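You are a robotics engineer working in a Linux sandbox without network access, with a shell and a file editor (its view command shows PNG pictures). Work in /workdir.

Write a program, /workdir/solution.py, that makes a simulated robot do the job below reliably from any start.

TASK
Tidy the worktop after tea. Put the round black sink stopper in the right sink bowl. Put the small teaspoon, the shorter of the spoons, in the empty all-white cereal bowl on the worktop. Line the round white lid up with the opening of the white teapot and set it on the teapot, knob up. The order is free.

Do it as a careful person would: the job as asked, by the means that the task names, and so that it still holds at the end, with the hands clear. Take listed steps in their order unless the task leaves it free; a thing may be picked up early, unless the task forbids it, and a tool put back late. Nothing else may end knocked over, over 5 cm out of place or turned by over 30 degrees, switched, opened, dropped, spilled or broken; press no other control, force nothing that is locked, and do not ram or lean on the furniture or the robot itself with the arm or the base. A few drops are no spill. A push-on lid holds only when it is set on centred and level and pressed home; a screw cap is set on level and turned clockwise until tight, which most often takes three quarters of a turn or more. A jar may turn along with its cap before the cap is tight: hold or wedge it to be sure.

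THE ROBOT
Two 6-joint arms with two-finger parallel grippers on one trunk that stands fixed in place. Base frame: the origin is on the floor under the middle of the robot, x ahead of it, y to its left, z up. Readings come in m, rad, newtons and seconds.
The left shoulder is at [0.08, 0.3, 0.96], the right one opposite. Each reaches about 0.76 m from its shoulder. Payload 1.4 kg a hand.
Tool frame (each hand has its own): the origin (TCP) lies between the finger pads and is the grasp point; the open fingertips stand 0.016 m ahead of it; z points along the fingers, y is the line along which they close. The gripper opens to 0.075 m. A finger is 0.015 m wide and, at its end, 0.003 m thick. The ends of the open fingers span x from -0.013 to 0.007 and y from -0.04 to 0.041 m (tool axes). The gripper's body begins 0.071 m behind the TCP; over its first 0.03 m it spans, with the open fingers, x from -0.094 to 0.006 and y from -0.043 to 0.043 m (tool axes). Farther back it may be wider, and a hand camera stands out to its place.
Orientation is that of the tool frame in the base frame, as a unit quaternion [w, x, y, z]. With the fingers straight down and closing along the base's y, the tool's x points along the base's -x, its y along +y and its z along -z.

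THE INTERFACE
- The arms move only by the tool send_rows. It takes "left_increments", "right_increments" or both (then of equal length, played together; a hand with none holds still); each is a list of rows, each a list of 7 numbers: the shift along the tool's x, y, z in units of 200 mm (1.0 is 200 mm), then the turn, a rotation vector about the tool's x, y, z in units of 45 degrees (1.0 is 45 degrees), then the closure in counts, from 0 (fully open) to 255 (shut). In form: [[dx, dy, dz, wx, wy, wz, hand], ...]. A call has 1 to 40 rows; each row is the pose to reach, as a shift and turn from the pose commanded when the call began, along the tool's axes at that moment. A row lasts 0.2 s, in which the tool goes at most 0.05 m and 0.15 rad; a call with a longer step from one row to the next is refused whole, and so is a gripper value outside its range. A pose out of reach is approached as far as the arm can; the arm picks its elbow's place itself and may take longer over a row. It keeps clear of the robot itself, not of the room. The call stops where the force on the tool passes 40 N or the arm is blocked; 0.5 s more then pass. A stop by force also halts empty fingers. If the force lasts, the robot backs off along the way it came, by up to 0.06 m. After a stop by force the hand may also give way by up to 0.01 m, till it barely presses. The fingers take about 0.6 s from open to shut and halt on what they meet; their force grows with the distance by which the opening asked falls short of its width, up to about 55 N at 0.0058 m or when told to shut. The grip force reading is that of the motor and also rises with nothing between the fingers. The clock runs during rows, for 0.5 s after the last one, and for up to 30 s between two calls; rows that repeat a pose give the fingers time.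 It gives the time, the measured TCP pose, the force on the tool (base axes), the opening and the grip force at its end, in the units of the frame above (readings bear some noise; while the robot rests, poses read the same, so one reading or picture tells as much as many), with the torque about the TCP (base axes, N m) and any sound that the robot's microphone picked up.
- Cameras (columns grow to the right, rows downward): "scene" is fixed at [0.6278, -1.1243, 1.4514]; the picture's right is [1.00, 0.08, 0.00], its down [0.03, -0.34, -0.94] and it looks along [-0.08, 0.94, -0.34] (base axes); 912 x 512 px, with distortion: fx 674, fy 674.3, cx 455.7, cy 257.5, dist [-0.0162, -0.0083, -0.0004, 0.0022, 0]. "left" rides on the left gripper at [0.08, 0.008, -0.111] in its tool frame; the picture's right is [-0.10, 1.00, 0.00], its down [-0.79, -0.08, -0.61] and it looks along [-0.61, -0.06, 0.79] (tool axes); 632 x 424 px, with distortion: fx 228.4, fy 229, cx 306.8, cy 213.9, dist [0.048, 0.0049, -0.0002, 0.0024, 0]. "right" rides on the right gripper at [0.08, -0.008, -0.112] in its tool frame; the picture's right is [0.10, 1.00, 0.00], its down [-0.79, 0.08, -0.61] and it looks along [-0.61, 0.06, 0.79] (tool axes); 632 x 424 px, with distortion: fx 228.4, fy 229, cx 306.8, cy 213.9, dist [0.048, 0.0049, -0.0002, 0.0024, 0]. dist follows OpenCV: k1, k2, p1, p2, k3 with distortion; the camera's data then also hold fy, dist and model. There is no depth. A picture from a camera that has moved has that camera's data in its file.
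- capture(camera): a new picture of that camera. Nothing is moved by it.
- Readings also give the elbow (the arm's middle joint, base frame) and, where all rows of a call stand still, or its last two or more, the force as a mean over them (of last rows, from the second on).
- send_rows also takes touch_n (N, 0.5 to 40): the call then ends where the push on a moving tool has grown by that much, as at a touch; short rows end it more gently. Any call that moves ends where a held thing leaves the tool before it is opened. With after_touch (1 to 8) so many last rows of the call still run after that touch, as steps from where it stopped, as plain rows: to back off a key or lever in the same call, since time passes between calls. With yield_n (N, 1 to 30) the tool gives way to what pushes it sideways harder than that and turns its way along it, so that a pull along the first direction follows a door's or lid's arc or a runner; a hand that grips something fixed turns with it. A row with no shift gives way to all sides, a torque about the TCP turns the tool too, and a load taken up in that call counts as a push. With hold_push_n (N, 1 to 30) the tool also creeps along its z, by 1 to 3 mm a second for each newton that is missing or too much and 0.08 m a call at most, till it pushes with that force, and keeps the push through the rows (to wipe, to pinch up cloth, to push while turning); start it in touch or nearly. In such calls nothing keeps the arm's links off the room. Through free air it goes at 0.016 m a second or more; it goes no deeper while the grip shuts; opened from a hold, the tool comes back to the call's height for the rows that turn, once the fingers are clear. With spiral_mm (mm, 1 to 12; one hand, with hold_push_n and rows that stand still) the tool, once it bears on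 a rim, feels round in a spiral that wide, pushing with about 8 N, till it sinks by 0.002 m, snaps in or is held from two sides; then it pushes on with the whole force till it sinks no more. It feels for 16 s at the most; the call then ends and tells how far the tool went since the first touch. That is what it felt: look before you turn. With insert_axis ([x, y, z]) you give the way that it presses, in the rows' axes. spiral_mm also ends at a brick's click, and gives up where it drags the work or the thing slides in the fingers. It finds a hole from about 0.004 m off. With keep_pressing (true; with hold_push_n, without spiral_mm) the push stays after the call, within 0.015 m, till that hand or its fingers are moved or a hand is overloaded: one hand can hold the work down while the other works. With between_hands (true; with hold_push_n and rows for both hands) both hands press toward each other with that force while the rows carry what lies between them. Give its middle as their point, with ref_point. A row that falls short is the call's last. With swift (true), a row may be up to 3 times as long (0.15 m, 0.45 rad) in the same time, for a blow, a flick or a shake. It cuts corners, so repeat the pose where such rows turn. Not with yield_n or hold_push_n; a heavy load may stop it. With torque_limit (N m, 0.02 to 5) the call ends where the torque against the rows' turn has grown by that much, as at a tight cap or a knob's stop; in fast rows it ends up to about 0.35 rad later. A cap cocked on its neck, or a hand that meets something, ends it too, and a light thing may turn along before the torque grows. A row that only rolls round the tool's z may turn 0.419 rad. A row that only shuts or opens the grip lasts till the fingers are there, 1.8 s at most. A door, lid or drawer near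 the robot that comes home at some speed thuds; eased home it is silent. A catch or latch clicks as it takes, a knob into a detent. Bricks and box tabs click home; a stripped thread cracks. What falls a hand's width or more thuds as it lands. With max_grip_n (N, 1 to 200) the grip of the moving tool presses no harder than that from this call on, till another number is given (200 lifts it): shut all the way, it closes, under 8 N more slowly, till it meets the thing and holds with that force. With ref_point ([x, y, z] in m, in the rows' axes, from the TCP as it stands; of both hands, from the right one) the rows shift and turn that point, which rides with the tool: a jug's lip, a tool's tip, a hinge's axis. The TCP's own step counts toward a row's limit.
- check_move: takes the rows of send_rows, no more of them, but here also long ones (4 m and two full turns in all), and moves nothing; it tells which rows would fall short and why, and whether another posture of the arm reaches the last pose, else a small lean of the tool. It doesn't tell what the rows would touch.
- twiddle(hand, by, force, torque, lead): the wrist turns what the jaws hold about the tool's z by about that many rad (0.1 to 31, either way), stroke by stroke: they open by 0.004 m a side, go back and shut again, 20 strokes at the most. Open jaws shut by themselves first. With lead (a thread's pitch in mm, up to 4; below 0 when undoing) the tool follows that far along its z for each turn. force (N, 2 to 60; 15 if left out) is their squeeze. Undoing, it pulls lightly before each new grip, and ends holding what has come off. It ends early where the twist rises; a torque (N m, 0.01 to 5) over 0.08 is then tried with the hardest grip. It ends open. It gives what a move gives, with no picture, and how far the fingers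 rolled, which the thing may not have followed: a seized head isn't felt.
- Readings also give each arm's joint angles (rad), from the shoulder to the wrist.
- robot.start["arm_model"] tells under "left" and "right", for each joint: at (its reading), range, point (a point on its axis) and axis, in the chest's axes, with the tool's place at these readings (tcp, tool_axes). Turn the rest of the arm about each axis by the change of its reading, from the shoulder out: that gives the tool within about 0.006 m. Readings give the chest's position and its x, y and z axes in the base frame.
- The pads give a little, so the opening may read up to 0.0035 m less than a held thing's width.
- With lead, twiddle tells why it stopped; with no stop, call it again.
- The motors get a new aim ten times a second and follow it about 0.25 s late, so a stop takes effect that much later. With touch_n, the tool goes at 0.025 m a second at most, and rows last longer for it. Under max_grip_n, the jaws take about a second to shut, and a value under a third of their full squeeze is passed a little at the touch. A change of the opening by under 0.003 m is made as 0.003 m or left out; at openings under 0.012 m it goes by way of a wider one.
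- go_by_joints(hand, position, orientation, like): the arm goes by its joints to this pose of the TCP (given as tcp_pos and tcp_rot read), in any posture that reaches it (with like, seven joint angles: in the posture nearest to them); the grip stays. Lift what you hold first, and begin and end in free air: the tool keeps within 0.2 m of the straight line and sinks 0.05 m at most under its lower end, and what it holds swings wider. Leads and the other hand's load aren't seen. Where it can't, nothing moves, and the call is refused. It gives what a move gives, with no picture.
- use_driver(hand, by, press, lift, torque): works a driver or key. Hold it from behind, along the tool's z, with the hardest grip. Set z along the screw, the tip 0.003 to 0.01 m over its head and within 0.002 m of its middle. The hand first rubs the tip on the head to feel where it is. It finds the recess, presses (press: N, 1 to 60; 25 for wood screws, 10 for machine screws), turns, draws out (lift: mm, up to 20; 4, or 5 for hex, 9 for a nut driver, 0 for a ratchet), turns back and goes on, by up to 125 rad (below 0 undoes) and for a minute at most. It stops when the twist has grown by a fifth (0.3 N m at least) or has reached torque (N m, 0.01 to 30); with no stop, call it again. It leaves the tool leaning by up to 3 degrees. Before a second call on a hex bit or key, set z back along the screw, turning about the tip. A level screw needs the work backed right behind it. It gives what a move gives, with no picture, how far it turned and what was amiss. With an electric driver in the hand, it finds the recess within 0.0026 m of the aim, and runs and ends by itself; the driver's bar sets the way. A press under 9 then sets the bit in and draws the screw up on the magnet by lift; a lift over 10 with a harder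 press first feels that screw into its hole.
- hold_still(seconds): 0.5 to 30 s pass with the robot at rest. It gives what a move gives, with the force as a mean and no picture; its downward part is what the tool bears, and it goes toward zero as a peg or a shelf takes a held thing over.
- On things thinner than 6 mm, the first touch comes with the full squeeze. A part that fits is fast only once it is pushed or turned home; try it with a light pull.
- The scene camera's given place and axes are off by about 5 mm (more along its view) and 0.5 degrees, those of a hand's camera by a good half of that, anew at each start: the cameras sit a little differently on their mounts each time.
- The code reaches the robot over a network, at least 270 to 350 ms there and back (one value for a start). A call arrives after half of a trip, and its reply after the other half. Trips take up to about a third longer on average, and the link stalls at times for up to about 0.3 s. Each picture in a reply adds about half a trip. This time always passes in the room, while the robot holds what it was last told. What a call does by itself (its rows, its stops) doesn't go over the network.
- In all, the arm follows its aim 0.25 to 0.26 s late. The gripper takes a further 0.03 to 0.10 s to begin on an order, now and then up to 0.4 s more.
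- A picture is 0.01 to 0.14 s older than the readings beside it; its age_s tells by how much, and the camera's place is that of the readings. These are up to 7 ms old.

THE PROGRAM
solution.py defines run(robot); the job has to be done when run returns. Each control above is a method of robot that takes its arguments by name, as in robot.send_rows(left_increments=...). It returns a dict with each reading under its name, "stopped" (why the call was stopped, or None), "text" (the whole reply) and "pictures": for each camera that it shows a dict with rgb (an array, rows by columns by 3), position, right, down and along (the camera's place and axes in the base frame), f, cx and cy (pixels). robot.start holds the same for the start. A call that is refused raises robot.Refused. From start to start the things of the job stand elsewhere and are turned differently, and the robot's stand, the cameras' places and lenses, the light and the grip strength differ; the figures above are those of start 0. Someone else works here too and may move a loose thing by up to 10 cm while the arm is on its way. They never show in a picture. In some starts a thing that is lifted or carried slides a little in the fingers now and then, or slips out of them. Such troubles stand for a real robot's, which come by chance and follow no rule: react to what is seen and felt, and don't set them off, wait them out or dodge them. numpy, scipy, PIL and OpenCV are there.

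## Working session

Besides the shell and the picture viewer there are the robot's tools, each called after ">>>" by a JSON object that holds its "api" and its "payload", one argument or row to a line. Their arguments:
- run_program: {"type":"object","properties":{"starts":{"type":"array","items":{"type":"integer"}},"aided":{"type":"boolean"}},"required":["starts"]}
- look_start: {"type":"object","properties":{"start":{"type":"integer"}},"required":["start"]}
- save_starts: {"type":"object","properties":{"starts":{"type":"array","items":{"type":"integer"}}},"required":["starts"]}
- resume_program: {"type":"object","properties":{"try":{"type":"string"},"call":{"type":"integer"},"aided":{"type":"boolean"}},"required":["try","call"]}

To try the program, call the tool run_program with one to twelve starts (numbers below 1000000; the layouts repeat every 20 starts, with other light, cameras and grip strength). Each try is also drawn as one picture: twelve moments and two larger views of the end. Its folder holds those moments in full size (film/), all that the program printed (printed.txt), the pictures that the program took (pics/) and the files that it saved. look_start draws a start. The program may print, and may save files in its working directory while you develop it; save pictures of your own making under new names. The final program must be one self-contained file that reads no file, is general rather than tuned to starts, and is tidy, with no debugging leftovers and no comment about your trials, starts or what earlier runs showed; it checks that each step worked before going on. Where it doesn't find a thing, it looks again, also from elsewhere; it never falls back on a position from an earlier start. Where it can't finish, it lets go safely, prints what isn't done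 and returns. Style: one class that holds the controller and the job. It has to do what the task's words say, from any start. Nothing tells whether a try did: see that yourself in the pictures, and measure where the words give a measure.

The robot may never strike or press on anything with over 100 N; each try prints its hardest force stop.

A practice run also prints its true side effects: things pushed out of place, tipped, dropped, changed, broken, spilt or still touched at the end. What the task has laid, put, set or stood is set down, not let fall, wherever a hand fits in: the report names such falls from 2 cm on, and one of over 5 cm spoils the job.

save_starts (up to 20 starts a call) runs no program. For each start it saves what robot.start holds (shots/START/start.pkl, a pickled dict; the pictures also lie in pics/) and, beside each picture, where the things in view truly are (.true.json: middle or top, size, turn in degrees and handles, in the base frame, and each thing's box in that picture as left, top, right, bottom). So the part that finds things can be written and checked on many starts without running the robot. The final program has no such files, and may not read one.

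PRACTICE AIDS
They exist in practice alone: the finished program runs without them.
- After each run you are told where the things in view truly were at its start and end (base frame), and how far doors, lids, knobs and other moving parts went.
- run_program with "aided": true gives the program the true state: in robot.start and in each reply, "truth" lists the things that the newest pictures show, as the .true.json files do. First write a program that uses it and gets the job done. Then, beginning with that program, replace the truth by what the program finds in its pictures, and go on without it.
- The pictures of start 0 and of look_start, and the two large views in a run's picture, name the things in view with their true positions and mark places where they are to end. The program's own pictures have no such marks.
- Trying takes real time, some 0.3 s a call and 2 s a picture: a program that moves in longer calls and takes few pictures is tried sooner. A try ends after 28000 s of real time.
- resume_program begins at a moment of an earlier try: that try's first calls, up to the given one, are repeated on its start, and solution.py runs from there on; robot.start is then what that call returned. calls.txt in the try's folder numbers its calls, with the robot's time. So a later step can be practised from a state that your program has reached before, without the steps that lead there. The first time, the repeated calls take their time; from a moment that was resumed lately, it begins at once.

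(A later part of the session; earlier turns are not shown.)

```bash
cd /workdir/dev; cat p5_job.py
```

```text
from p4_room import *

# The controller and the job

# How high a hand waits over a grasp.
HOVER = 0.045
# To look across the teapot's rim: the camera's height over the worktop, and the tool's tilt that keeps the rim in the picture.
PEEP_HEIGHT, PEEP_TILT = 0.158, np.radians(73.5)
# How far each joint at least trails its command while it turns.
FRICTION = np.array([0, .01, .006, .006, 0, 0])
# For each thing, the sine of the angle from above at which it is best looked at, and the least quality of a true fit from there.
STEEPNESS = {"stopper": 0.85, "spoon": 0.8, "lid": 0.65, "bowl": 0.82, "teapot": 0.3}
QUALITY = {"stopper": 0.5, "spoon": 0.3, "lid": 0.6, "bowl": 0.6, "teapot": 0.5}
# How far from an arm's base the bowl and the teapot can be served, and how near they are drawn if they stand farther off.
FARTHEST, NEAR = {"bowl": 0.67, "teapot": 0.748}, {"bowl": 0.65, "teapot": 0.72}


def around(place, span, step):
    """A level grid of places round one."""
    steps = np.arange(-span, span + 1e-6, step)
    return place + grid(steps, steps, [0])


def pinpoint(name, view, mask, place, rot=UPRIGHT, turn=0.01, spans=(0.012, 0.012, 0.008)):
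    """The fit of fine edges close to a place, or None."""
    return detect(name, view, mask, place + grid(*[np.arange(-span, span + 1e-6, 0.002) for span in spans]), 0.0015, rot, turn)


def screened(points, eyes, things):
    """For each eye, which points lie behind one of the things."""
    hidden, ray = False, eyes[:, None] - points
    for name, thing in things.items():
        for radius, height in PROFILES[name][::2] if name in PROFILES else []:
            share = (thing.place[2] + height - points[:, 2:]) / np.maximum(ray[..., 2:], 1e-3)
            hidden |= (share[..., 0] > 0) & (np.linalg.norm((points + share * ray - thing.place)[..., :2], axis=-1) < radius)
    return hidden


def plain(view, places):
    """Which places a camera sees steeply enough, and from near enough, to tell where a thing stands."""
    ray = view.pos - places
    return (np.linalg.norm(ray, axis=-1) < 0.38) & (unit(ray)[..., 2] > 0.4)


def perched(thing):
    """Whether a thing lies on the teapot rather than on the worktop."""
    return thing.place[2] > TOP + LID_SEAT / 2


def agreed(fits):
    """The strongest group of sightings that lie close together."""
    places = np.array([true_place(fit) for fit in fits]).reshape(-1, 3)
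    near = np.linalg.norm(places[:, None] - places, axis=-1) < 0.07
    votes = near @ np.array([fit.worth for fit in fits]) ** 3
    return [fit for fit, close in zip(fits, near[votes.argmax()]) if close] if fits else []


def sort_out(sightings):
    """For each thing that shows more than once, the sightings that agree and that aren't in another thing's place."""
    def apart(fit, key):
        return np.linalg.norm((fit.place - groups[key][0].place)[:2]) > (0.13 if key == "sink" else 0.06)

    groups = {}
    for name in ("sink", "teapot", "bowl", "lid", "stopper"):
        group = agreed([fit for fit in sightings if fit.key == name and all(apart(fit, key) for key in groups)])
        if len(group) > 1:
            groups[name] = sorted(group, key=lambda fit: -fit.worth)
    return groups


def first_sightings(view):
    """What an uncalibrated picture seems to show."""
    fits, bodies, heights = [], [], TOP + np.array([-.025, 0, .025])
    for name in ("teapot", "bowl", "lid", "stopper", "sink"):
        x, y = ((.55, .8), (.1, .42)) if name == "sink" else ((.3, .84), (-.46, .45))
        fit = detect(name, view, open_part(view, bodies), grid(np.arange(*x, .01), np.arange(*y, .01), heights), .008, turn=.05)
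        if fit and (name != "teapot" or fit.quality > 0.5):
            fit.key = name
            fits.append(fit)
            bodies += [solid(name, fit.place)] if name in PROFILES else []
    return fits


class Tidier:
    """The controller of the two arms, and the job."""

    def __init__(self, robot):
        self.robot, self.reading = robot, dict(robot.start)
        self.random = np.random.default_rng(0)
        self.sink, self.lid_berth = None, None
        self.things, self.released, self.homes = {}, {}, {}
        self.arms = [Record(name=name, base=np.array([.06, y, .96]), offsets=np.zeros(6), mount=np.zeros(6),
                            opening=OPEN, load=None, parked=False) for name, y in (("right", -.3), ("left", .3))]
        for arm in self.arms:
            arm.aim = self.joints(arm)

    # Moving

    def read_pose(self, arm):
        """The tool's pose as the motors give it; joints and pose add the calibration."""
        w, x, y, z = self.reading[f"{arm.name}_tcp_rot"]
        return np.array(self.reading[f"{arm.name}_tcp_pos"]), Rotation.from_quat([x, y, z, w]).as_matrix()

    def joints(self, arm):
        return solve_joints(arm, *self.read_pose(arm)) + arm.offsets

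    def pose(self, arm):
        return tool_pose(arm, self.joints(arm))

    def width(self, arm):
        return self.reading[f"{arm.name}_gripper_width"]

    def play(self, arm, path):
        """Send the arm through joint angles, one set to a row."""
        arm.parked = False
        for part in np.array_split(path - arm.offsets, (len(path) + 19) // 20):
            (pos, rot), (places, rots) = tool_pose(arm, arm.aim), tool_pose(arm, part)
            rows = np.c_[(places - pos) @ rot / 0.2, Rotation.from_matrix(rot.T @ rots).as_rotvec() / (np.pi / 4),
                         np.full(len(part), 255 * (1 - arm.opening / OPEN))]
            reply = self.robot.send_rows(**{f"{arm.name}_increments": rows.tolist()})
            self.reading.update(reply)
            arm.aim = part[-1]
            if reply["stopped"] or any("out of reach" in key for key in reply):
                self.anchor(arm)
                if reply["stopped"] or abs(arm.aim + arm.offsets - path[-1]).max() > 0.08:
                    raise RuntimeError(reply["stopped"] or "a pose is out of reach")
                return

    def anchor(self, arm):
        """After a move that ended early, make the commanded pose known again by commanding it outright."""
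        pose = {"position": self.reading[f"{arm.name}_tcp_pos"], "orientation": self.reading[f"{arm.name}_tcp_rot"]}
        arm.aim = self.joints(arm) - arm.offsets
        self.reading.update(self.robot.go_by_joints(hand=arm.name, like=self.reading[f"{arm.name}_joint angles"], **pose))

    def follow(self, arm, stations, pace=1.0):
        """Go through joint angles by straight stretches, at an even pace."""
        stations = np.vstack([arm.aim + arm.offsets, stations])
        dense = np.vstack([np.linspace(first, last, 30) for first, last in zip(stations, stations[1:])])
        pos, rot = tool_pose(arm, dense)
        steps = np.max([np.linalg.norm(np.diff(pos, axis=0), axis=1) / 0.03, np.linalg.norm(np.diff(rot, axis=0), axis=(1, 2)) / 0.16,
                        abs(np.diff(dense, axis=0)).max(1) / 0.1], 0)
        effort = np.r_[0, np.cumsum(steps + 1e-9)]
        marks = np.r_[np.linspace(0, effort[-1], int(effort[-1] / pace) + 2)[1:], effort[-1], effort[-1]]
        self.play(arm, np.transpose([np.interp(marks, effort, column) for column in dense.T]))

    def rise(self, arm, height, pace=0.4):
        """Go straight up or down, as far as the arm reaches."""
        pos, rot = self.pose(arm)
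        stations = solve_joints(arm, pos + np.linspace(0, height, 12)[:, None] * UP, rot)
        self.follow(arm, stations[:1 + np.cumprod(slack(arm, stations[1:]) > -0.05).sum()], pace)

    def nudge(self, arm, goal):
        """One slow small step that makes up for how far the joints trail their command."""
        now, aim = self.joints(arm), arm.aim + arm.offsets
        lag, way = np.clip(aim - now, -0.05, 0.05), np.sign(goal - now) * (abs(goal - now) > 0.004)
        lag += way * np.maximum(FRICTION - way * lag, 0)
        self.play(arm, aim + np.outer([.15, .5, .85, 1, 1], goal + lag - aim))

    def lower(self, arm, pos, rot):
        """Creep straight down to a pose, stopping early on what is in the way. Gives the height that is left."""
        left, stalls = self.pose(arm)[0][2] - pos[2], 0
        for _ in range(40):
            if left < 0.001 or stalls == 3:
                break
            step = min(left, 0.0025 + left / 12)
            goal = solve_joints(arm, pos + (left - step) * UP, rot)
            if slack(arm, goal) < -0.07:
                break
            self.nudge(arm, goal)
            before, left = left, self.pose(arm)[0][2] - pos[2]
            stalls = stalls + 1 if before - left < 0.25 * step else 0
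        return left

    def grip(self, arm, opening):
        arm.opening = opening
        self.play(arm, np.tile(arm.aim + arm.offsets, (2, 1)))

    # Planning

    def clearance(self, arm, joints, handled=None):
        """The gap between the arm and everything else. With a thing to be handled, the fingertips may come close.

        A load is kept over the worktop, and only the stopper may pass over the sink."""
        centres, radii = hull(arm, joints, GRIPS[handled].opening) if handled else hull(arm, joints, arm.opening, arm.load)
        other = self.arms[arm is self.arms[0]]
        other_centres, other_radii = hull(other, self.joints(other), other.opening)
        obstacles = [np.c_[other_centres, 0 * other_radii, other_radii + 0.025][::4]]
        obstacles += [rings(name, thing.place, thing.rot) for name, thing in {**self.things, **self.released}.items() if name != handled]
        room = room_distance(centres, self.sink)
        if handled:
            room += np.maximum(0.034 - np.linalg.norm(centres - tool_pose(arm, joints)[0][..., None, :], axis=-1), 0)
        elif arm.load:
            footing = centres[..., -1, 0] - self.sink[0] - FRONT_EDGE
            if arm.load.name != "stopper":
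                footing = np.minimum(footing, sink_distance(centres[..., -1, :], self.sink) - 0.02)
            room[..., -1] = np.minimum(room[..., -1], footing + 0.03)
        room[..., WRIST_BALL:] = np.minimum(room, box_distance(centres, *TRUNK))[..., WRIST_BALL:]
        return (np.minimum(room, ring_distance(centres, np.vstack(obstacles))) - radii).min(-1)

    def ease(self, arm, name, pos, rot, heights):
        """How freely the arm stands at each tool pose and straight above it, and how near it is; -inf where it can't.

        With the load already in hand, tighter poses will do than while the grasp is being chosen."""
        joints, leeway = solve_joints(arm, pos + np.array(heights)[:, None, None] * UP, rot), 0.25 if arm.load else 0
        free = np.minimum((slack(arm, joints).min(0) - 0.02) / 0.15, 1)
        good = free > -leeway
        free[good] = np.minimum(free[good], (self.clearance(arm, joints[:, good], name).min(0) - 0.004) / 0.016)
        detour = np.linalg.norm(joints[-1] - self.joints(arm), axis=1)
        return np.where(free > -leeway, 2 * np.sign(free) * np.sqrt(abs(free)) - 0.1 * detour, -np.inf)

    def choose_berth(self, arm, load, berths):
        """The best tool pose for setting down a load, and its merit."""
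        rot = berths.rot @ load.rot.T
        pos = berths.place - rot @ load.place
        merit = self.ease(arm, load.name, pos, rot, berths.heights) - berths.cost
        best = merit.argmax()
        return Record(arm=arm, pos=pos[best], rot=rot[best], merit=merit[best], height=berths.heights[-1])

    def choose_grasp(self, name, thing, berths):
        """The best arm and tool pose for taking a thing so that it can be set down at one of the berths, or None."""
        ways, options, best = grasps(name, thing), [], None
        for arm in self.arms:
            merit = self.ease(arm, name, ways.pos, ways.rot, [0, HOVER / 2, HOVER]) - ways.cost
            options += [Record(arm=arm, pos=pos, rot=rot, merit=own, height=HOVER)
                        for pos, rot, own in zip(ways.pos, ways.rot, merit) if own > -np.inf and -rot[2, 2] <= np.cos(berths.least_tilt)]
        for option in sorted(options, key=lambda option: -option.merit):
            if best and option.merit + 1.7 < best.merit:
                break
            option.merit += self.choose_berth(option.arm, held(name, thing, option.pos, option.rot), berths).merit
            if option.merit > (best.merit if best else -np.inf):
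                best = option
        return best

    def route(self, arm, goal):
        """Stations of a way to the given joint angles that keeps clear of everything and, if it can, a load upright."""
        ends = np.array([arm.aim + arm.offsets, goal])
        tight = self.clearance(arm, ends) - 0.003
        for margin, sway in ((0.03, 0.1), (0.018, 0.3), (0.018, 3), (0.008, 3)):
            nodes = ends[0] + self.random.choice([0, 0, .3, .5, .7, 1, 1], (3000, 1)) * (ends[1] - ends[0])
            nodes += self.random.normal(size=nodes.shape) * self.random.uniform(0.05, 0.45, (len(nodes), 1))
            raised = ends[:, None] + grid([0], [-.1, -.2, -.3, -.45, -.6], [0], [0, .15, .3, .5], [0], [0])
            nodes = np.vstack([ends, *raised, nodes])
            tilt = np.arccos(tool_pose(arm, nodes)[1][:, 2] @ arm.load.rot[:, 2] * 0.9999) if arm.load else np.zeros(len(nodes))
            nodes = nodes[(slack(arm, nodes) > 0) & (tilt < tilt[:2].max() + sway)][:600]
            nodes = np.vstack([ends, nodes[self.clearance(arm, nodes) > margin][:140]])
            lengths = np.linalg.norm((nodes[:, None] - nodes) * [2, 2, 1.5, 1, .7, .5], axis=-1) + 0.1
            cleared = set()
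            for _ in range(400):
                before, way = dijkstra(lengths, indices=1, return_predecessors=True)[1], [0]
                while before[way[-1]] >= 0:
                    way.append(before[way[-1]])
                if len(way) == 1:
                    break
                for i, j in set(zip(way, way[1:])) - cleared:
                    path = np.linspace(nodes[i], nodes[j], int(lengths[i, j] / 0.04) + 2)
                    needed = np.minimum(margin, (tight + 0.05 * np.linalg.norm(path[:, None] - ends, axis=-1)).min(1))
                    if (self.clearance(arm, path) < needed).any():
                        lengths[i, j] = lengths[j, i] = np.inf
                        break
                    cleared.add((i, j))
                else:
                    return nodes[way[1:]]
        raise RuntimeError("there is no clear way for the arm")

    def travel(self, arm, goal):
        """Take the arm to the given joint angles, with the other arm out of the way."""
        other = self.arms[arm is self.arms[0]]
        if slack(arm, goal) < -0.05:
            raise RuntimeError("a pose is out of reach")
        if not other.parked:
            self.park(other)
        for station in self.route(arm, goal):
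            self.follow(arm, station, 0.7 if arm.load else 1)

    def park(self, arm):
        for station in self.route(arm, mirrored(arm, PARKED) + arm.offsets):
            self.follow(arm, station)
        arm.parked = True

    # Looking

    def picture(self, arm):
        reply = self.robot.capture(camera=arm.name)
< truncated lines 284-571 >
...ace + thing.place - self.things[name].place
        self.things[name] = thing

    def choose_pinch(self, name, stations):
        """The best arm and tool poses for dragging a thing through poses, the first of which is its present one; or None."""
        options = []
        for arm, (ahead, turn, cost) in ((arm, pinch) for arm in self.arms for pinch in PINCHES[name]):
            ways, merit = [], np.inf
            for thing in stations[::-1]:
                self.relocate(name, thing)
                ways.insert(0, grasps(name, Record(place=thing.place + ahead * thing.rot[:, 0], rot=thing.rot @ about(2, turn))))
                merit = np.minimum(merit, self.ease(arm, name, ways[0].pos, ways[0].rot, [0, HOVER]) - ways[0].cost / 3 - cost)
            pos, rot = (np.array([vars(way)[field][merit.argmax()] for way in ways]) for field in ("pos", "rot"))
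            options.append(Record(arm=arm, pos=pos[0], rot=rot[0], merit=merit.max(), height=HOVER,
                                  path=solve_joints(arm, pos + 0.004 * UP, rot)))
        return max((option for option in options if option.merit > -np.inf), key=lambda option: option.merit, default=None)

    def drag(self, name, pinch, stations):
        """Pinch a thing, slide it over the worktop through poses, and let go of it."""
        arm, opening = pinch.arm, max(GRIPS[name].opening, 0.044)
        self.grip(arm, opening)
        self.hover(pinch)
        if self.lower(arm, pinch.pos, pinch.rot) > 0.008:
            raise RuntimeError(f"the fingers met something above the {name}")
        try:
            self.grip(arm, 0)
            if self.width(arm) < 0.0007:
                raise RuntimeError(f"the fingers missed the {name}")
            self.follow(arm, pinch.path, 0.2)
        finally:
            self.relocate(name, stations[np.linalg.norm(pinch.path - self.joints(arm), axis=1).argmin()])
            self.grip(arm, opening)
        self.recover()

    def slide(self, name, places):
        """Slide the bowl by its rim, or the teapot by its spout or handle, to the first of some places with a free way."""
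        def room(way):
            gaps = ring_distance(way[:, None] + balls[:, :3], np.vstack(others + [np.empty((0, 5))])) - balls[:, 3]
            return min(gaps.min(), sink_distance(way, self.sink).min() - 0.045)

        thing, balls = self.things[name], balls_of(name, 0, self.things[name].rot)
        others = [rings(key, other.place, other.rot) for key, other in self.things.items() if key != name]
        needed = min(room(np.array([thing.place, self.homes[name]])) - 0.002, 0.01)
        for way in (np.linspace(thing.place, place, 5) for place in places):
            stations = [Record(place=place, rot=thing.rot) for place in way]
            if room(way) > needed and (pinch := self.choose_pinch(name, stations)):
                return self.drag(name, pinch, stations)
        raise RuntimeError(f"there is no way to slide the {name}")

    def span(self, places):
        """How far places are from the nearer arm's base."""
        return np.min([np.linalg.norm((places - arm.base)[..., :2], axis=-1) for arm in self.arms], 0)

    def draw_nearer(self, name, suits=lambda: True):
        """Slide the bowl or the teapot toward the robot, to a place that suits, and note where it stood.

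        The teapot goes lengthwise if it can, lest it swing round. Only a look round shows how it is turned."""
        def look_afresh():
            if name == "teapot":
                self.locate(name, self.look_round(self.random.uniform(-0.1, 0.1)))
            self.find(name)
            return self.things[name]

        def would_suit(place):
            self.things[name] = Record(place=place, rot=thing.rot)
            verdict, self.things[name] = suits(), thing
            return verdict

        thing = look_afresh()
        self.homes.setdefault(name, thing.place)
        places = around(thing.place, 0.15, 0.015)
        places = places[self.span(places) < NEAR[name]]
        effort = np.linalg.norm((places - thing.place) @ thing.rot * [1, 4 if name == "teapot" else 1, 1], axis=1)
        self.slide(name, filter(would_suit, places[np.argsort(effort)[:40]]))
        if self.span(look_afresh().place) > FARTHEST[name]:
            raise RuntimeError(f"the {name} has not come near enough")

    def put_back(self, name):
        """Slide a thing that was drawn nearer back to where it stood. Tells whether it is there."""
        def there():
            return name in self.things and np.linalg.norm((self.things[name].place - self.homes[name])[:2]) < 0.03

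        for _ in range(3):
            if not there():
                self.attempt(self.recover, lambda: self.slide(name, [self.homes[name]]))
        return there()

    # The job

    def bring_stopper(self):
        """Take the stopper by its fin and set it on the sink's floor."""
        berths = sink_berths(self.sink)
        self.put(self.berth(self.take("stopper", berths), berths), 0.03)

    def check_stopper(self):
        """See that the stopper lies on the sink's floor."""
        def shows(view):
            return pinpoint("dish", view, open_part(view), stopper.place, turn=0.03, spans=(0.03, 0.03, 0.01))

        x, y, _ = self.released["stopper"].place
        stopper = Record(place=np.array([x, y, SINK_FLOOR]), rot=UPRIGHT)
        if room_distance(np.array([x, y, TOP]), self.sink) < 0.001 or not self.confirm(self.arms[1], "stopper", stopper, shows):
            self.take_back("stopper")
            raise RuntimeError("the stopper does not show in the sink")

    def draw_out_spoon(self, berths):
        """Drag the spoon over the worktop to a pose from which it can be taken to the bowl."""
        spoon, places = self.things["spoon"], self.worktop("spoon", 0.1, 0.07)
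        places = places[np.argsort(np.linalg.norm(places - spoon.place, axis=1))]
        for place, turn in ((places[rank], turn) for rank in (0, 20, 60, 120) for turn in (0, 0.5, -0.5, 1, -1)):
            stations = [Record(place=spoon.place + share * (place - spoon.place), rot=spoon.rot @ about(2, part * turn))
                        for share, part in ((0, 0), (0.5, 0), (1, 0), (1, 0.5), (1, 1))]
            grasp = self.choose_grasp("spoon", stations[-1], berths)
            if grasp and grasp.merit > 0 and (pinch := self.choose_pinch("spoon", stations)):
                return self.drag("spoon", pinch, stations)
        raise RuntimeError("the spoon is out of reach")

    def bring_spoon(self):
        """Take the spoon by its neck and stand it in the bowl, head down."""
        if not self.choose_grasp("spoon", self.known("spoon"), bowl_berths(self.known("bowl").place)):
            self.find("spoon")
            if self.span(self.things["bowl"].place) > FARTHEST["bowl"]:
                self.draw_nearer("bowl")
        berths = bowl_berths(self.things["bowl"].place)
        if not self.choose_grasp("spoon", self.things["spoon"], berths):
            self.draw_out_spoon(berths)
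        arm = self.take("spoon", berths)
        for _ in range(4):
            berth = self.aim_at(arm, "bowl", bowl_berths)
            self.hover(berth)
            if self.unmoved(arm, "bowl"):
                return self.put(berth, 0.004)
        raise RuntimeError("the bowl does not keep its place")

    def check_spoon(self):
        """See that the spoon's head lies on the bowl's floor."""
        def shows(view):
            fit = self.spot("bowl", view, around(bowl.place, 0.02, 0.005), 0.005)
            return fit and filled(view, fit.place)

        bowl, arm = self.known("bowl"), self.arms[0]
        if np.linalg.norm((self.released["spoon"].place - bowl.place)[:2]) < 0.12:
            self.find("bowl", arm, self.joints(arm))
            bowl = self.things["bowl"]
            if filled(arm.view, bowl.place) or self.confirm(arm, "bowl", bowl, shows):
                return
        self.take_back("spoon")
        raise RuntimeError("the spoon does not show in the bowl")

    def lid_stand(self):
        """From where the lid can be taken to the teapot: as it stands, or else by the front edge, where the hand can lie flatter."""
        lid, berths = self.known("lid"), teapot_berths(self.known("teapot").place)
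        places = self.worktop("lid", 0.055, 0.055)
        places = sorted(places[places[:, 0] == places[0, 0]][::4], key=lambda place: np.linalg.norm(place - lid.place))
        stands = ([] if perched(lid) else [lid]) + [Record(place=place, rot=UPRIGHT) for place in places]
        return next((stand for stand in stands if self.choose_grasp("lid", stand, berths)), None)

    def prepare_lid(self):
        """Move the teapot, the lid or both if the lid can't be taken to the teapot as they stand."""
        if not perched(self.known("lid")):
            if self.lid_stand() is not self.things["lid"]:
                self.find("lid")
            if not self.lid_stand() or self.span(self.things["teapot"].place) > FARTHEST["teapot"]:
                self.draw_nearer("teapot", self.lid_stand)
        stand = self.lid_stand()
        if not stand:
            raise RuntimeError("the teapot is out of reach")
        if stand is not self.things["lid"]:
            berths = level_berths(stand.place)
            self.put(self.berth(self.take("lid", berths), berths), 0.008)
            self.take_back("lid")

    def measure_lid(self, arm, view):
        """Note how the lid sits in the fingers, going by its underside. Tells whether that shows."""
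        lid = self.carried(arm)
        fit = pinpoint("underside", view, open_part(view), lid.place - 0.004 * UP, lid.rot, 0.1, (0.012, 0.012, 0.012))
        if fit and fit.quality > 0.5:
            arm.load.place, arm.load.rot = (fit.place - view.tcp) @ view.tool, view.tool.T @ fit.rot
            return True
        return False

    def see_opening(self, view):
        """The teapot's open rim in a picture, or None."""
        rim = pinpoint("rim", view, self.sight(view, "teapot", view.pos), self.things["teapot"].place)
        return rim if rim and rim.quality > 0.5 else None

    def peep(self, berth, extra):
        """A picture from a little behind a berth on the teapot, with the camera just above the rim or so much higher."""
        heading = np.arctan2(berth.rot[1, 2], berth.rot[0, 2])
        rot = attitude(heading, PEEP_TILT - 5.5 * extra)
        height = TOP + PEEP_HEIGHT + extra - (rot @ berth.arm.view.seat)[2]
        for back in np.arange(0.05, 0.16, 0.015):
            joints = solve_joints(berth.arm, np.r_[(berth.pos - back * level(heading))[:2], height], rot)
            if slack(berth.arm, joints) > 0.05:
                break
        self.travel(berth.arm, joints)
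        return self.picture(berth.arm)

    def line_up(self, arm):
        """Measure the teapot's rim and the lid in one picture, and hold the lid over the opening. Gives the berth."""
        for extra in (0, 0.015, 0.03):
            berth = self.berth(arm, teapot_berths(self.things["teapot"].place))
            view = self.peep(berth, extra)
            self.measure_lid(arm, view)
            if rim := self.see_opening(view):
                break
            self.aim_at(arm, "teapot", teapot_berths)
        else:
            raise RuntimeError("the teapot's opening does not show")
        self.things["teapot"].place, berths = rim.place, teapot_berths(rim.place)
        berths.cost = 10 * np.linalg.norm(berths.rot @ arm.load.rot.T - berth.rot, axis=(1, 2))
        self.lid_berth = berth = self.berth(arm, berths)
        self.hover(berth)
        if not self.measure_lid(arm, self.picture(arm)):
            raise RuntimeError("the lid has turned in the fingers")
        berth.pos = berths.place[0] - berth.rot @ arm.load.place
        return berth

    def bring_lid(self):
        """Take the lid by its knob and lower it into the opening. It is let go only once it has sunk to its seat."""
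        self.prepare_lid()
        arm = self.take("lid", teapot_berths(self.things["teapot"].place))
        for allowance in (0.003, 0.004, 0.005, 0.005):
            berth = self.line_up(arm)
            stop = self.lower(arm, berth.pos - 0.01 * UP, berth.rot) - 0.01
            if -0.007 < stop < allowance:
                return self.let_go(arm, berth.height)
            self.rise(arm, berth.height - stop)
        raise RuntimeError("the lid does not go into the teapot's opening")

    def check_lid(self):
        """See that the lid sits centred and level on the teapot."""
        seat = self.known("teapot").place + LID_SEAT * UP
        if self.lid_berth and np.linalg.norm((self.released["lid"].place - seat)[:2]) < 0.06:
            for extra in (0, 0.015):
                view = self.peep(self.lid_berth, extra)
                seam = pinpoint("seam", view, open_part(view), seat, turn=0.1)
                centred = seam and seam.quality > 0.68 and np.linalg.norm((seam.place - seat) * [1, 1, 3]) < 0.012
                if centred and seam.rot[2, 2] > np.cos(np.radians(3)):
                    return
            if not self.see_opening(view):
                del self.released["lid"]
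                self.things["lid"] = Record(place=seat + 0.002 * UP + 0.006 * self.lid_berth.rot[:, 2] * [1, 1, 0], rot=UPRIGHT)
                raise RuntimeError("the lid sits askew on the teapot")
        self.take_back("lid")
        raise RuntimeError("the lid is not on the teapot yet")

    def attempt(self, *steps):
        """Do steps in turn, and tell whether they worked."""
        try:
            for step in steps:
                step()
        except (RuntimeError, self.robot.Refused) as trouble:
            print(f"Trouble: {trouble}.")
            return False
        return True

    def tidy(self, name, bring, check):
        """Bring a thing to its place and see that it is there, trying again after a mishap. Tells whether it is there."""
        for _ in range(9):
            if name not in self.released:
                self.attempt(self.recover, bring)
            if self.attempt(self.recover) and name in self.released and self.attempt(check):
                return True
        return False

    def run(self):
        jobs = {"the stopper is not in the sink": ("stopper", self.bring_stopper, self.check_stopper),
                "the teaspoon is not in the bowl": ("spoon", self.bring_spoon, self.check_spoon),
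                "the lid is not on the teapot": ("lid", self.bring_lid, self.check_lid)}
        left = list(jobs)
        if self.attempt(self.survey):
            left = [fault for fault, job in jobs.items() if not self.tidy(*job)]
            left += [f"the {name} is not back in its place" for name in self.homes if not self.put_back(name)]
            self.attempt(self.recover)
            for arm in self.arms:
                self.attempt(lambda: self.park(arm))
        print(f"Not done: {'; '.join(left)}." if left else "Done.")


def run(robot):
    Tidier(robot).run()
```

```bash
cd /workdir/dev; sed -n 280,575p p5_job.py
```

```text
    # Looking

    def picture(self, arm):
        reply = self.robot.capture(camera=arm.name)
        self.reading.update(reply)
        arm.view = make_view(arm, reply["pictures"][arm.name], self.read_pose(arm), self.width(arm))
        return arm.view

    def sight(self, view, name, place):
        """The mask of a picture in which a thing near a place may show: free of the gripper, its load and nearer things."""
        nearer = [solid(other, thing.place) for other, thing in self.things.items() if other != name and other in PROFILES
                  and (place is None or np.linalg.norm(thing.place - view.pos) < np.linalg.norm(place - view.pos))]
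        load = view.arm.load
        if load:
            balls = balls_of(load.name, load.place, load.rot)
            nearer.append(view.tcp + (balls[:, None, :3] + balls[:, None, 3:] * np.r_[np.eye(3), -np.eye(3)]).reshape(-1, 3) @ view.tool.T)
        return open_part(view, nearer)

    def worktop(self, name, gap=0.0, margin=0.015):
        """The places where a thing could be, so far clear of the others and of the front edge. Only the spoon fits under them."""
        places = self.sink + grid(np.arange(FRONT_EDGE + margin, .17, .008), np.arange(-.74, .25, .008), [0])
        places = places[abs(room_distance(places + 0.03 * UP, self.sink) - 0.03) < 0.001]
        others = [rings(other, thing.place, thing.rot) for other, thing in self.things.items() if other not in (name, "spoon")]
        distance = ring_distance(places + 0.03 * UP, np.vstack(others + [np.empty((0, 5))]))
        return places[distance > gap + (-0.01 if name == "spoon" else 0.025)]

    def look_round(self, swing):
        """Pictures of the worktop from both hands, with their lookouts swung a little to one side."""
        views = []
        for arm in self.arms:
            move = self.follow if self.sink is None else self.travel
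            for joints in SURVEY + swing * np.array([1, 0, 0, 1, 1, 1]):
                move(arm, mirrored(arm, joints) + arm.offsets)
                views.append(self.picture(arm))
            move(arm, mirrored(arm, PARKED) + arm.offsets)
            arm.parked = True
        return views

    def locate(self, name, views):
        """Note a thing's pose where several pictures agree on it."""
        masks, places = [self.sight(view, name, None) for view in views], self.worktop(name)
        if name == "spoon":
            spoon = detect_spoon(views, masks, places)
            if spoon.quality > 0.16:
                self.things[name] = spoon
            return
        fits = agreed([fit for view, mask in zip(views, masks) if (fit := detect(name, view, mask, places, 0.008))])
        if len(fits) > 1:
            x, y, _ = np.median([fit.place for fit in fits], 0)
            self.things[name] = Record(place=np.array([x, y, TOP]), rot=direction(name, fits))

    def survey(self):
        """Look round with both hands, find the sink and the things, and calibrate the arms on them."""
        for arm in self.arms:
            pos = self.pose(arm)[0]
            if pos[2] < 1:
                self.follow(arm, solve_joints(arm, np.array([pos[0] - 0.02, pos[1], 1]), attitude(0, 0.1)))
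        views, sightings = [], []
        for swing in (0, 0.1, -0.1):
            views += self.look_round(swing)
            for arm in self.arms:
                find_mount(arm, [view for view in views if view.arm is arm])
            for view in views[-2 * len(SURVEY):]:
                place_camera(view)
                sightings += first_sightings(view)
            groups = sort_out(sightings)
            if len(groups) == 5:
                break
        if "sink" not in groups or len(groups) < 3:
            raise RuntimeError("the sink and the things on the worktop were not found")
        places = calibrate(self.arms, sum(groups.values(), []))
        for span, step in ((0.03, 0.006), (0.012, 0.004)):
            self.things = {name: Record(place=place, rot=UPRIGHT) for name, place in places.items() if name != "sink"}
            sightings = []
            for view in views:
                for name, place in places.items():
                    mask = self.sight(view, name, None if name == "sink" else place)
                    fit = detect("worktop" if name == "sink" else name, view, mask, around(place, span, step), step, turn=0.02)
                    if fit:
                        fit.key = name
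                        sightings.append(fit)
            places.update(calibrate(self.arms, sightings))
        self.sink = places.pop("sink")
        for name, place in places.items():
            self.things[name] = Record(place=place, rot=direction(name, [fit for fit in sightings if fit.key == name]))
        self.locate("spoon", views)

    def viewpoint(self, arm, name, thing, near, tried):
        """Joint angles near the given ones at which the camera has a thing in full sight, close by and away from places tried."""
        others = {key: other for key, other in self.things.items() if key != name}
        view, balls = Record(**{**vars(arm.view), "opening": self.width(arm)}), balls_of(name, thing.place, thing.rot)
        middle, mask = balls[:, :3].mean(0), self.sight(view, name, view.pos)
        outline = balls[:, :3] + (balls[:, 3:] + 0.012) * unit(balls[:, :3] - middle)
        best = np.array([near, mirrored(arm, PARKED)])
        for spread in (0.5, 0.3, 0.15, 0.08):
            joints = self.random.choice(best, 2500) + spread * self.random.normal(size=(2500, 6)) * [.5, .7, .7, 1, 1, 1]
            joints = np.vstack([best, joints])
            joints = joints[slack(arm, joints) > 0.03]
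            pos, rot = tool_pose(arm, joints)
            eyes = pos + rot @ view.seat
            seen = sample(mask, project(view, view.tcp + (outline - pos[:, None]) @ rot @ view.tool.T)) > screened(outline, eyes, others)
            cost = (0.6 * np.linalg.norm(joints - near, axis=1) + 8 * np.maximum(STEEPNESS[name] - unit(eyes - middle)[:, 2], 0)
                    + 8 * (1 - seen.mean(1)) + 10 * np.maximum(np.linalg.norm(eyes - middle, axis=1) - 0.2, 0)
                    + 20 * sum(np.maximum(0.12 - np.linalg.norm(eyes - eye, axis=1), 0) for eye in tried))
            order = np.argsort(cost)[:800]
            cost = cost[order] + 500 * np.maximum(0.03 - self.clearance(arm, joints[order]), 0)
            best = joints[order[np.argsort(cost)[:25]]]
        if self.clearance(arm, best[0]) < 0.02:
            raise RuntimeError(f"there is no room to look at the {name}")
        return best[0]

    def spot(self, name, view, places, step):
        """A thing's pose among the given places, going by one picture; or None."""
        mask = self.sight(view, name, None if name == "spoon" else places.mean(0))
        if name == "spoon":
            spoon = detect_spoon([view], [mask], places)
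            return spoon if spoon.quality > QUALITY[name] and plain(view, spoon.place) else None
        fit = detect(name, view, mask, places, step)
        if name == "stopper":
            dish = pinpoint("dish", view, mask, np.r_[fit.place[:2], TOP] if fit else places.mean(0))
            fit = dish if dish and dish.quality > 0.55 else fit
        if fit and fit.quality > QUALITY[name] and abs(fit.place[2] - TOP) < 0.015:
            ray = unit(fit.place - view.pos)
            return Record(place=fit.place + 0.5 * ray * ray[2] * (TOP - fit.place[2]), rot=direction(name, [fit]), quality=fit.quality)

    def look(self, arm, wanted):
        """Take a picture, place the wanted thing anew and note any other that has moved. Tells whether the wanted one shows."""
        view, seen = self.picture(arm), False
        for name, thing in list(self.things.items()):
            pixels = project(view, balls_of(name, thing.place, thing.rot)[:, :3])
            if name != wanted and not (plain(view, thing.place) and sample(self.sight(view, name, thing.place), pixels).mean() > 0.9):
                continue
            found = self.spot(name, view, around(thing.place, 0.02, 0.005), 0.005)
            if not found or found.quality < 0.75:
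                places = self.worktop(name)
                places = places[plain(view, places) & (np.linalg.norm(places - thing.place, axis=1) < 0.14)]
                rival = self.spot(name, view, places, 0.007) if len(places) else None
                found = rival if rival and (not found or rival.quality > found.quality + 0.03) else found
            if found and (name == wanted or (np.linalg.norm(found.place - thing.place) > 0.02 and found.quality > QUALITY[name] + 0.15)):
                if name == "teapot":
                    found.rot = thing.rot
                self.things[name] = found
                seen = seen or name == wanted
        return seen

    def known(self, name):
        """A thing's pose, after looking round for it if need be."""
        for _ in range(2):
            if name not in self.things:
                self.locate(name, self.look_round(self.random.uniform(-0.1, 0.1)))
        if name not in self.things:
            raise RuntimeError(f"the {name} was not found")
        return self.things[name]

    def find(self, name, arm=None, near=None):
        """Look at a thing from close by until it shows where it is expected. After three misses, look round for it."""
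        tried = []
        for _ in range(8):
            thing = self.known(name)
            looker = arm or self.arms[int(thing.place[1] > 0)]
            self.travel(looker, self.viewpoint(looker, name, thing, self.joints(looker) if near is None else near, tried))
            if not self.look(looker, name):
                tried.append(looker.view.pos)
                if len(tried) % 3 == 0:
                    del self.things[name]
            elif np.linalg.norm(self.things[name].place - thing.place) < 0.02:
                return
        raise RuntimeError(f"the {name} does not show clearly")

    def unmoved(self, arm, name):
        """Take another look at a thing. Tells whether it keeps its pose, as far as the picture shows."""
        before = self.things[name]
        self.look(arm, name)
        agreement = self.things[name].rot[:, 0] @ before.rot[:, 0]
        return np.linalg.norm(self.things[name].place - before.place) < 0.012 and (agreement if name == "spoon" else abs(agreement)) > 0.96

    # Handling

    def holding(self, arm, name):
        """Whether the shut fingers stand as far apart as they do on a thing."""
        low, high = GRIPS[name].widths
        return low < self.width(arm) < high

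    def carried(self, arm):
        """The pose of the load in the room."""
        pos, rot = self.pose(arm)
        return Record(place=pos + rot @ arm.load.place, rot=rot @ arm.load.rot)

    def hover(self, stop):
        """Take an arm to just above a grasp or a berth."""
        self.travel(stop.arm, solve_joints(stop.arm, stop.pos + stop.height * UP, stop.rot))

    def reach_for(self, name, berths):
        """Bring a hand over a thing, going by fresh pictures. Gives the grasp."""
        for _ in range(5):
            planned = self.choose_grasp(name, self.known(name), berths)
            if not planned:
                self.find(name)
            elif not perched(self.things[name]):
                self.find(name, planned.arm, solve_joints(planned.arm, planned.pos + 0.06 * UP, planned.rot))
            thing = self.things[name]
            grasp = self.choose_grasp(name, thing, berths)
            if not grasp:
                raise RuntimeError(f"the {name} is out of reach")
            if planned and grasp.arm is planned.arm:
                self.grip(grasp.arm, GRIPS[name].opening)
                self.hover(grasp)
                if name == "lid" or self.unmoved(grasp.arm, name):
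                    grasp.pos = grasp.pos + self.things[name].place - thing.place
                    return grasp
                self.grip(grasp.arm, OPEN)
        raise RuntimeError(f"the {name} does not keep its place")

    def take(self, name, berths):
        """Pick a thing up so that it can be set down at one of the berths. Gives the arm that holds it."""
        grasp = self.reach_for(name, berths)
        arm = grasp.arm
        if self.lower(arm, grasp.pos, grasp.rot) > 0.008:
            raise RuntimeError(f"the fingers met something above the {name}")
        self.grip(arm, 0)
        if not self.holding(arm, name):
            self.released[name] = self.things.pop(name)
            self.grip(arm, GRIPS[name].opening)
            raise RuntimeError(f"the fingers missed the {name}")
        arm.load = held(name, self.things.pop(name), *self.pose(arm))
        arm.load.origin = grasp
        self.rise(arm, HOVER, 0.25)
        if not self.holding(arm, name):
            raise RuntimeError(f"the {name} slipped out of the fingers")
        return arm

    def berth(self, arm, berths):
        """The best of the berths for the load in hand."""
        berth = self.choose_berth(arm, arm.load, berths)
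        if berth.merit == -np.inf:
            raise RuntimeError(f"the place for the {arm.load.name} is out of reach")
        return berth

    def aim_at(self, arm, name, berths_of):
        """With the load in hand, look at the thing that is to take it. Gives the berth."""
        berth = self.berth(arm, berths_of(self.known(name).place))
        self.find(name, arm, solve_joints(arm, berth.pos + (berth.height + 0.03) * UP, berth.rot))
        return self.berth(arm, berths_of(self.things[name].place))

    def let_go(self, arm, height):
        """Open the fingers, note where the load was left, and draw the hand straight up."""
        name = arm.load.name
        self.released[name], arm.load = self.carried(arm), None
        self.grip(arm, GRIPS[name].opening)
        self.rise(arm, height)
        self.grip(arm, OPEN)

    def put(self, berth, beyond):
        """Lower the load until it is borne, going at most so far beyond its berth, and let go of it."""
        self.hover(berth)
        self.lower(berth.arm, berth.pos - beyond * UP, berth.rot)
        self.let_go(berth.arm, berth.height)

    def take_back(self, name):
        """Count a thing that has left the fingers as lying on the worktop again."""
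        self.things[name] = flat(self.released.pop(name))

    def recover(self):
        """After a mishap: note where a load was lost, draw the hand up, and put back what it still holds."""
        for arm in self.arms:
            if arm.load and not self.holding(arm, arm.load.name):
                self.released[arm.load.name], arm.load = self.carried(arm), None
                self.grip(arm, 0.02)
            if arm.opening < OPEN:
                if self.pose(arm)[0][2] < TOP + 0.2:
                    self.rise(arm, HOVER)
                if arm.load:
                    self.put(arm.load.origin, 0.006)
                self.grip(arm, OPEN)

    def confirm(self, arm, name, thing, shows):
        """Whether some picture of a thing passes a test, looking from other places if the first one doesn't."""
        tried = []
        for _ in range(3):
            self.travel(arm, self.viewpoint(arm, name, thing, self.joints(arm), tried))
            if shows(self.picture(arm)):
                return True
            tried.append(arm.view.pos)
        return False

    # Sliding

    def relocate(self, name, thing):
        """Note a thing's new pose, and take along what has been put in it or on it."""
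        for load in self.released.values():
            if np.linalg.norm((load.place - self.things[name].place)[:2]) < 0.06:
                load.place = load.place + thing.place - self.things[name].place
        self.things[name] = thing

    def choose_pinch(self, name, stations):
        """The best arm and tool poses for dragging a thing through poses, the first of which is its present one; or None."""
```

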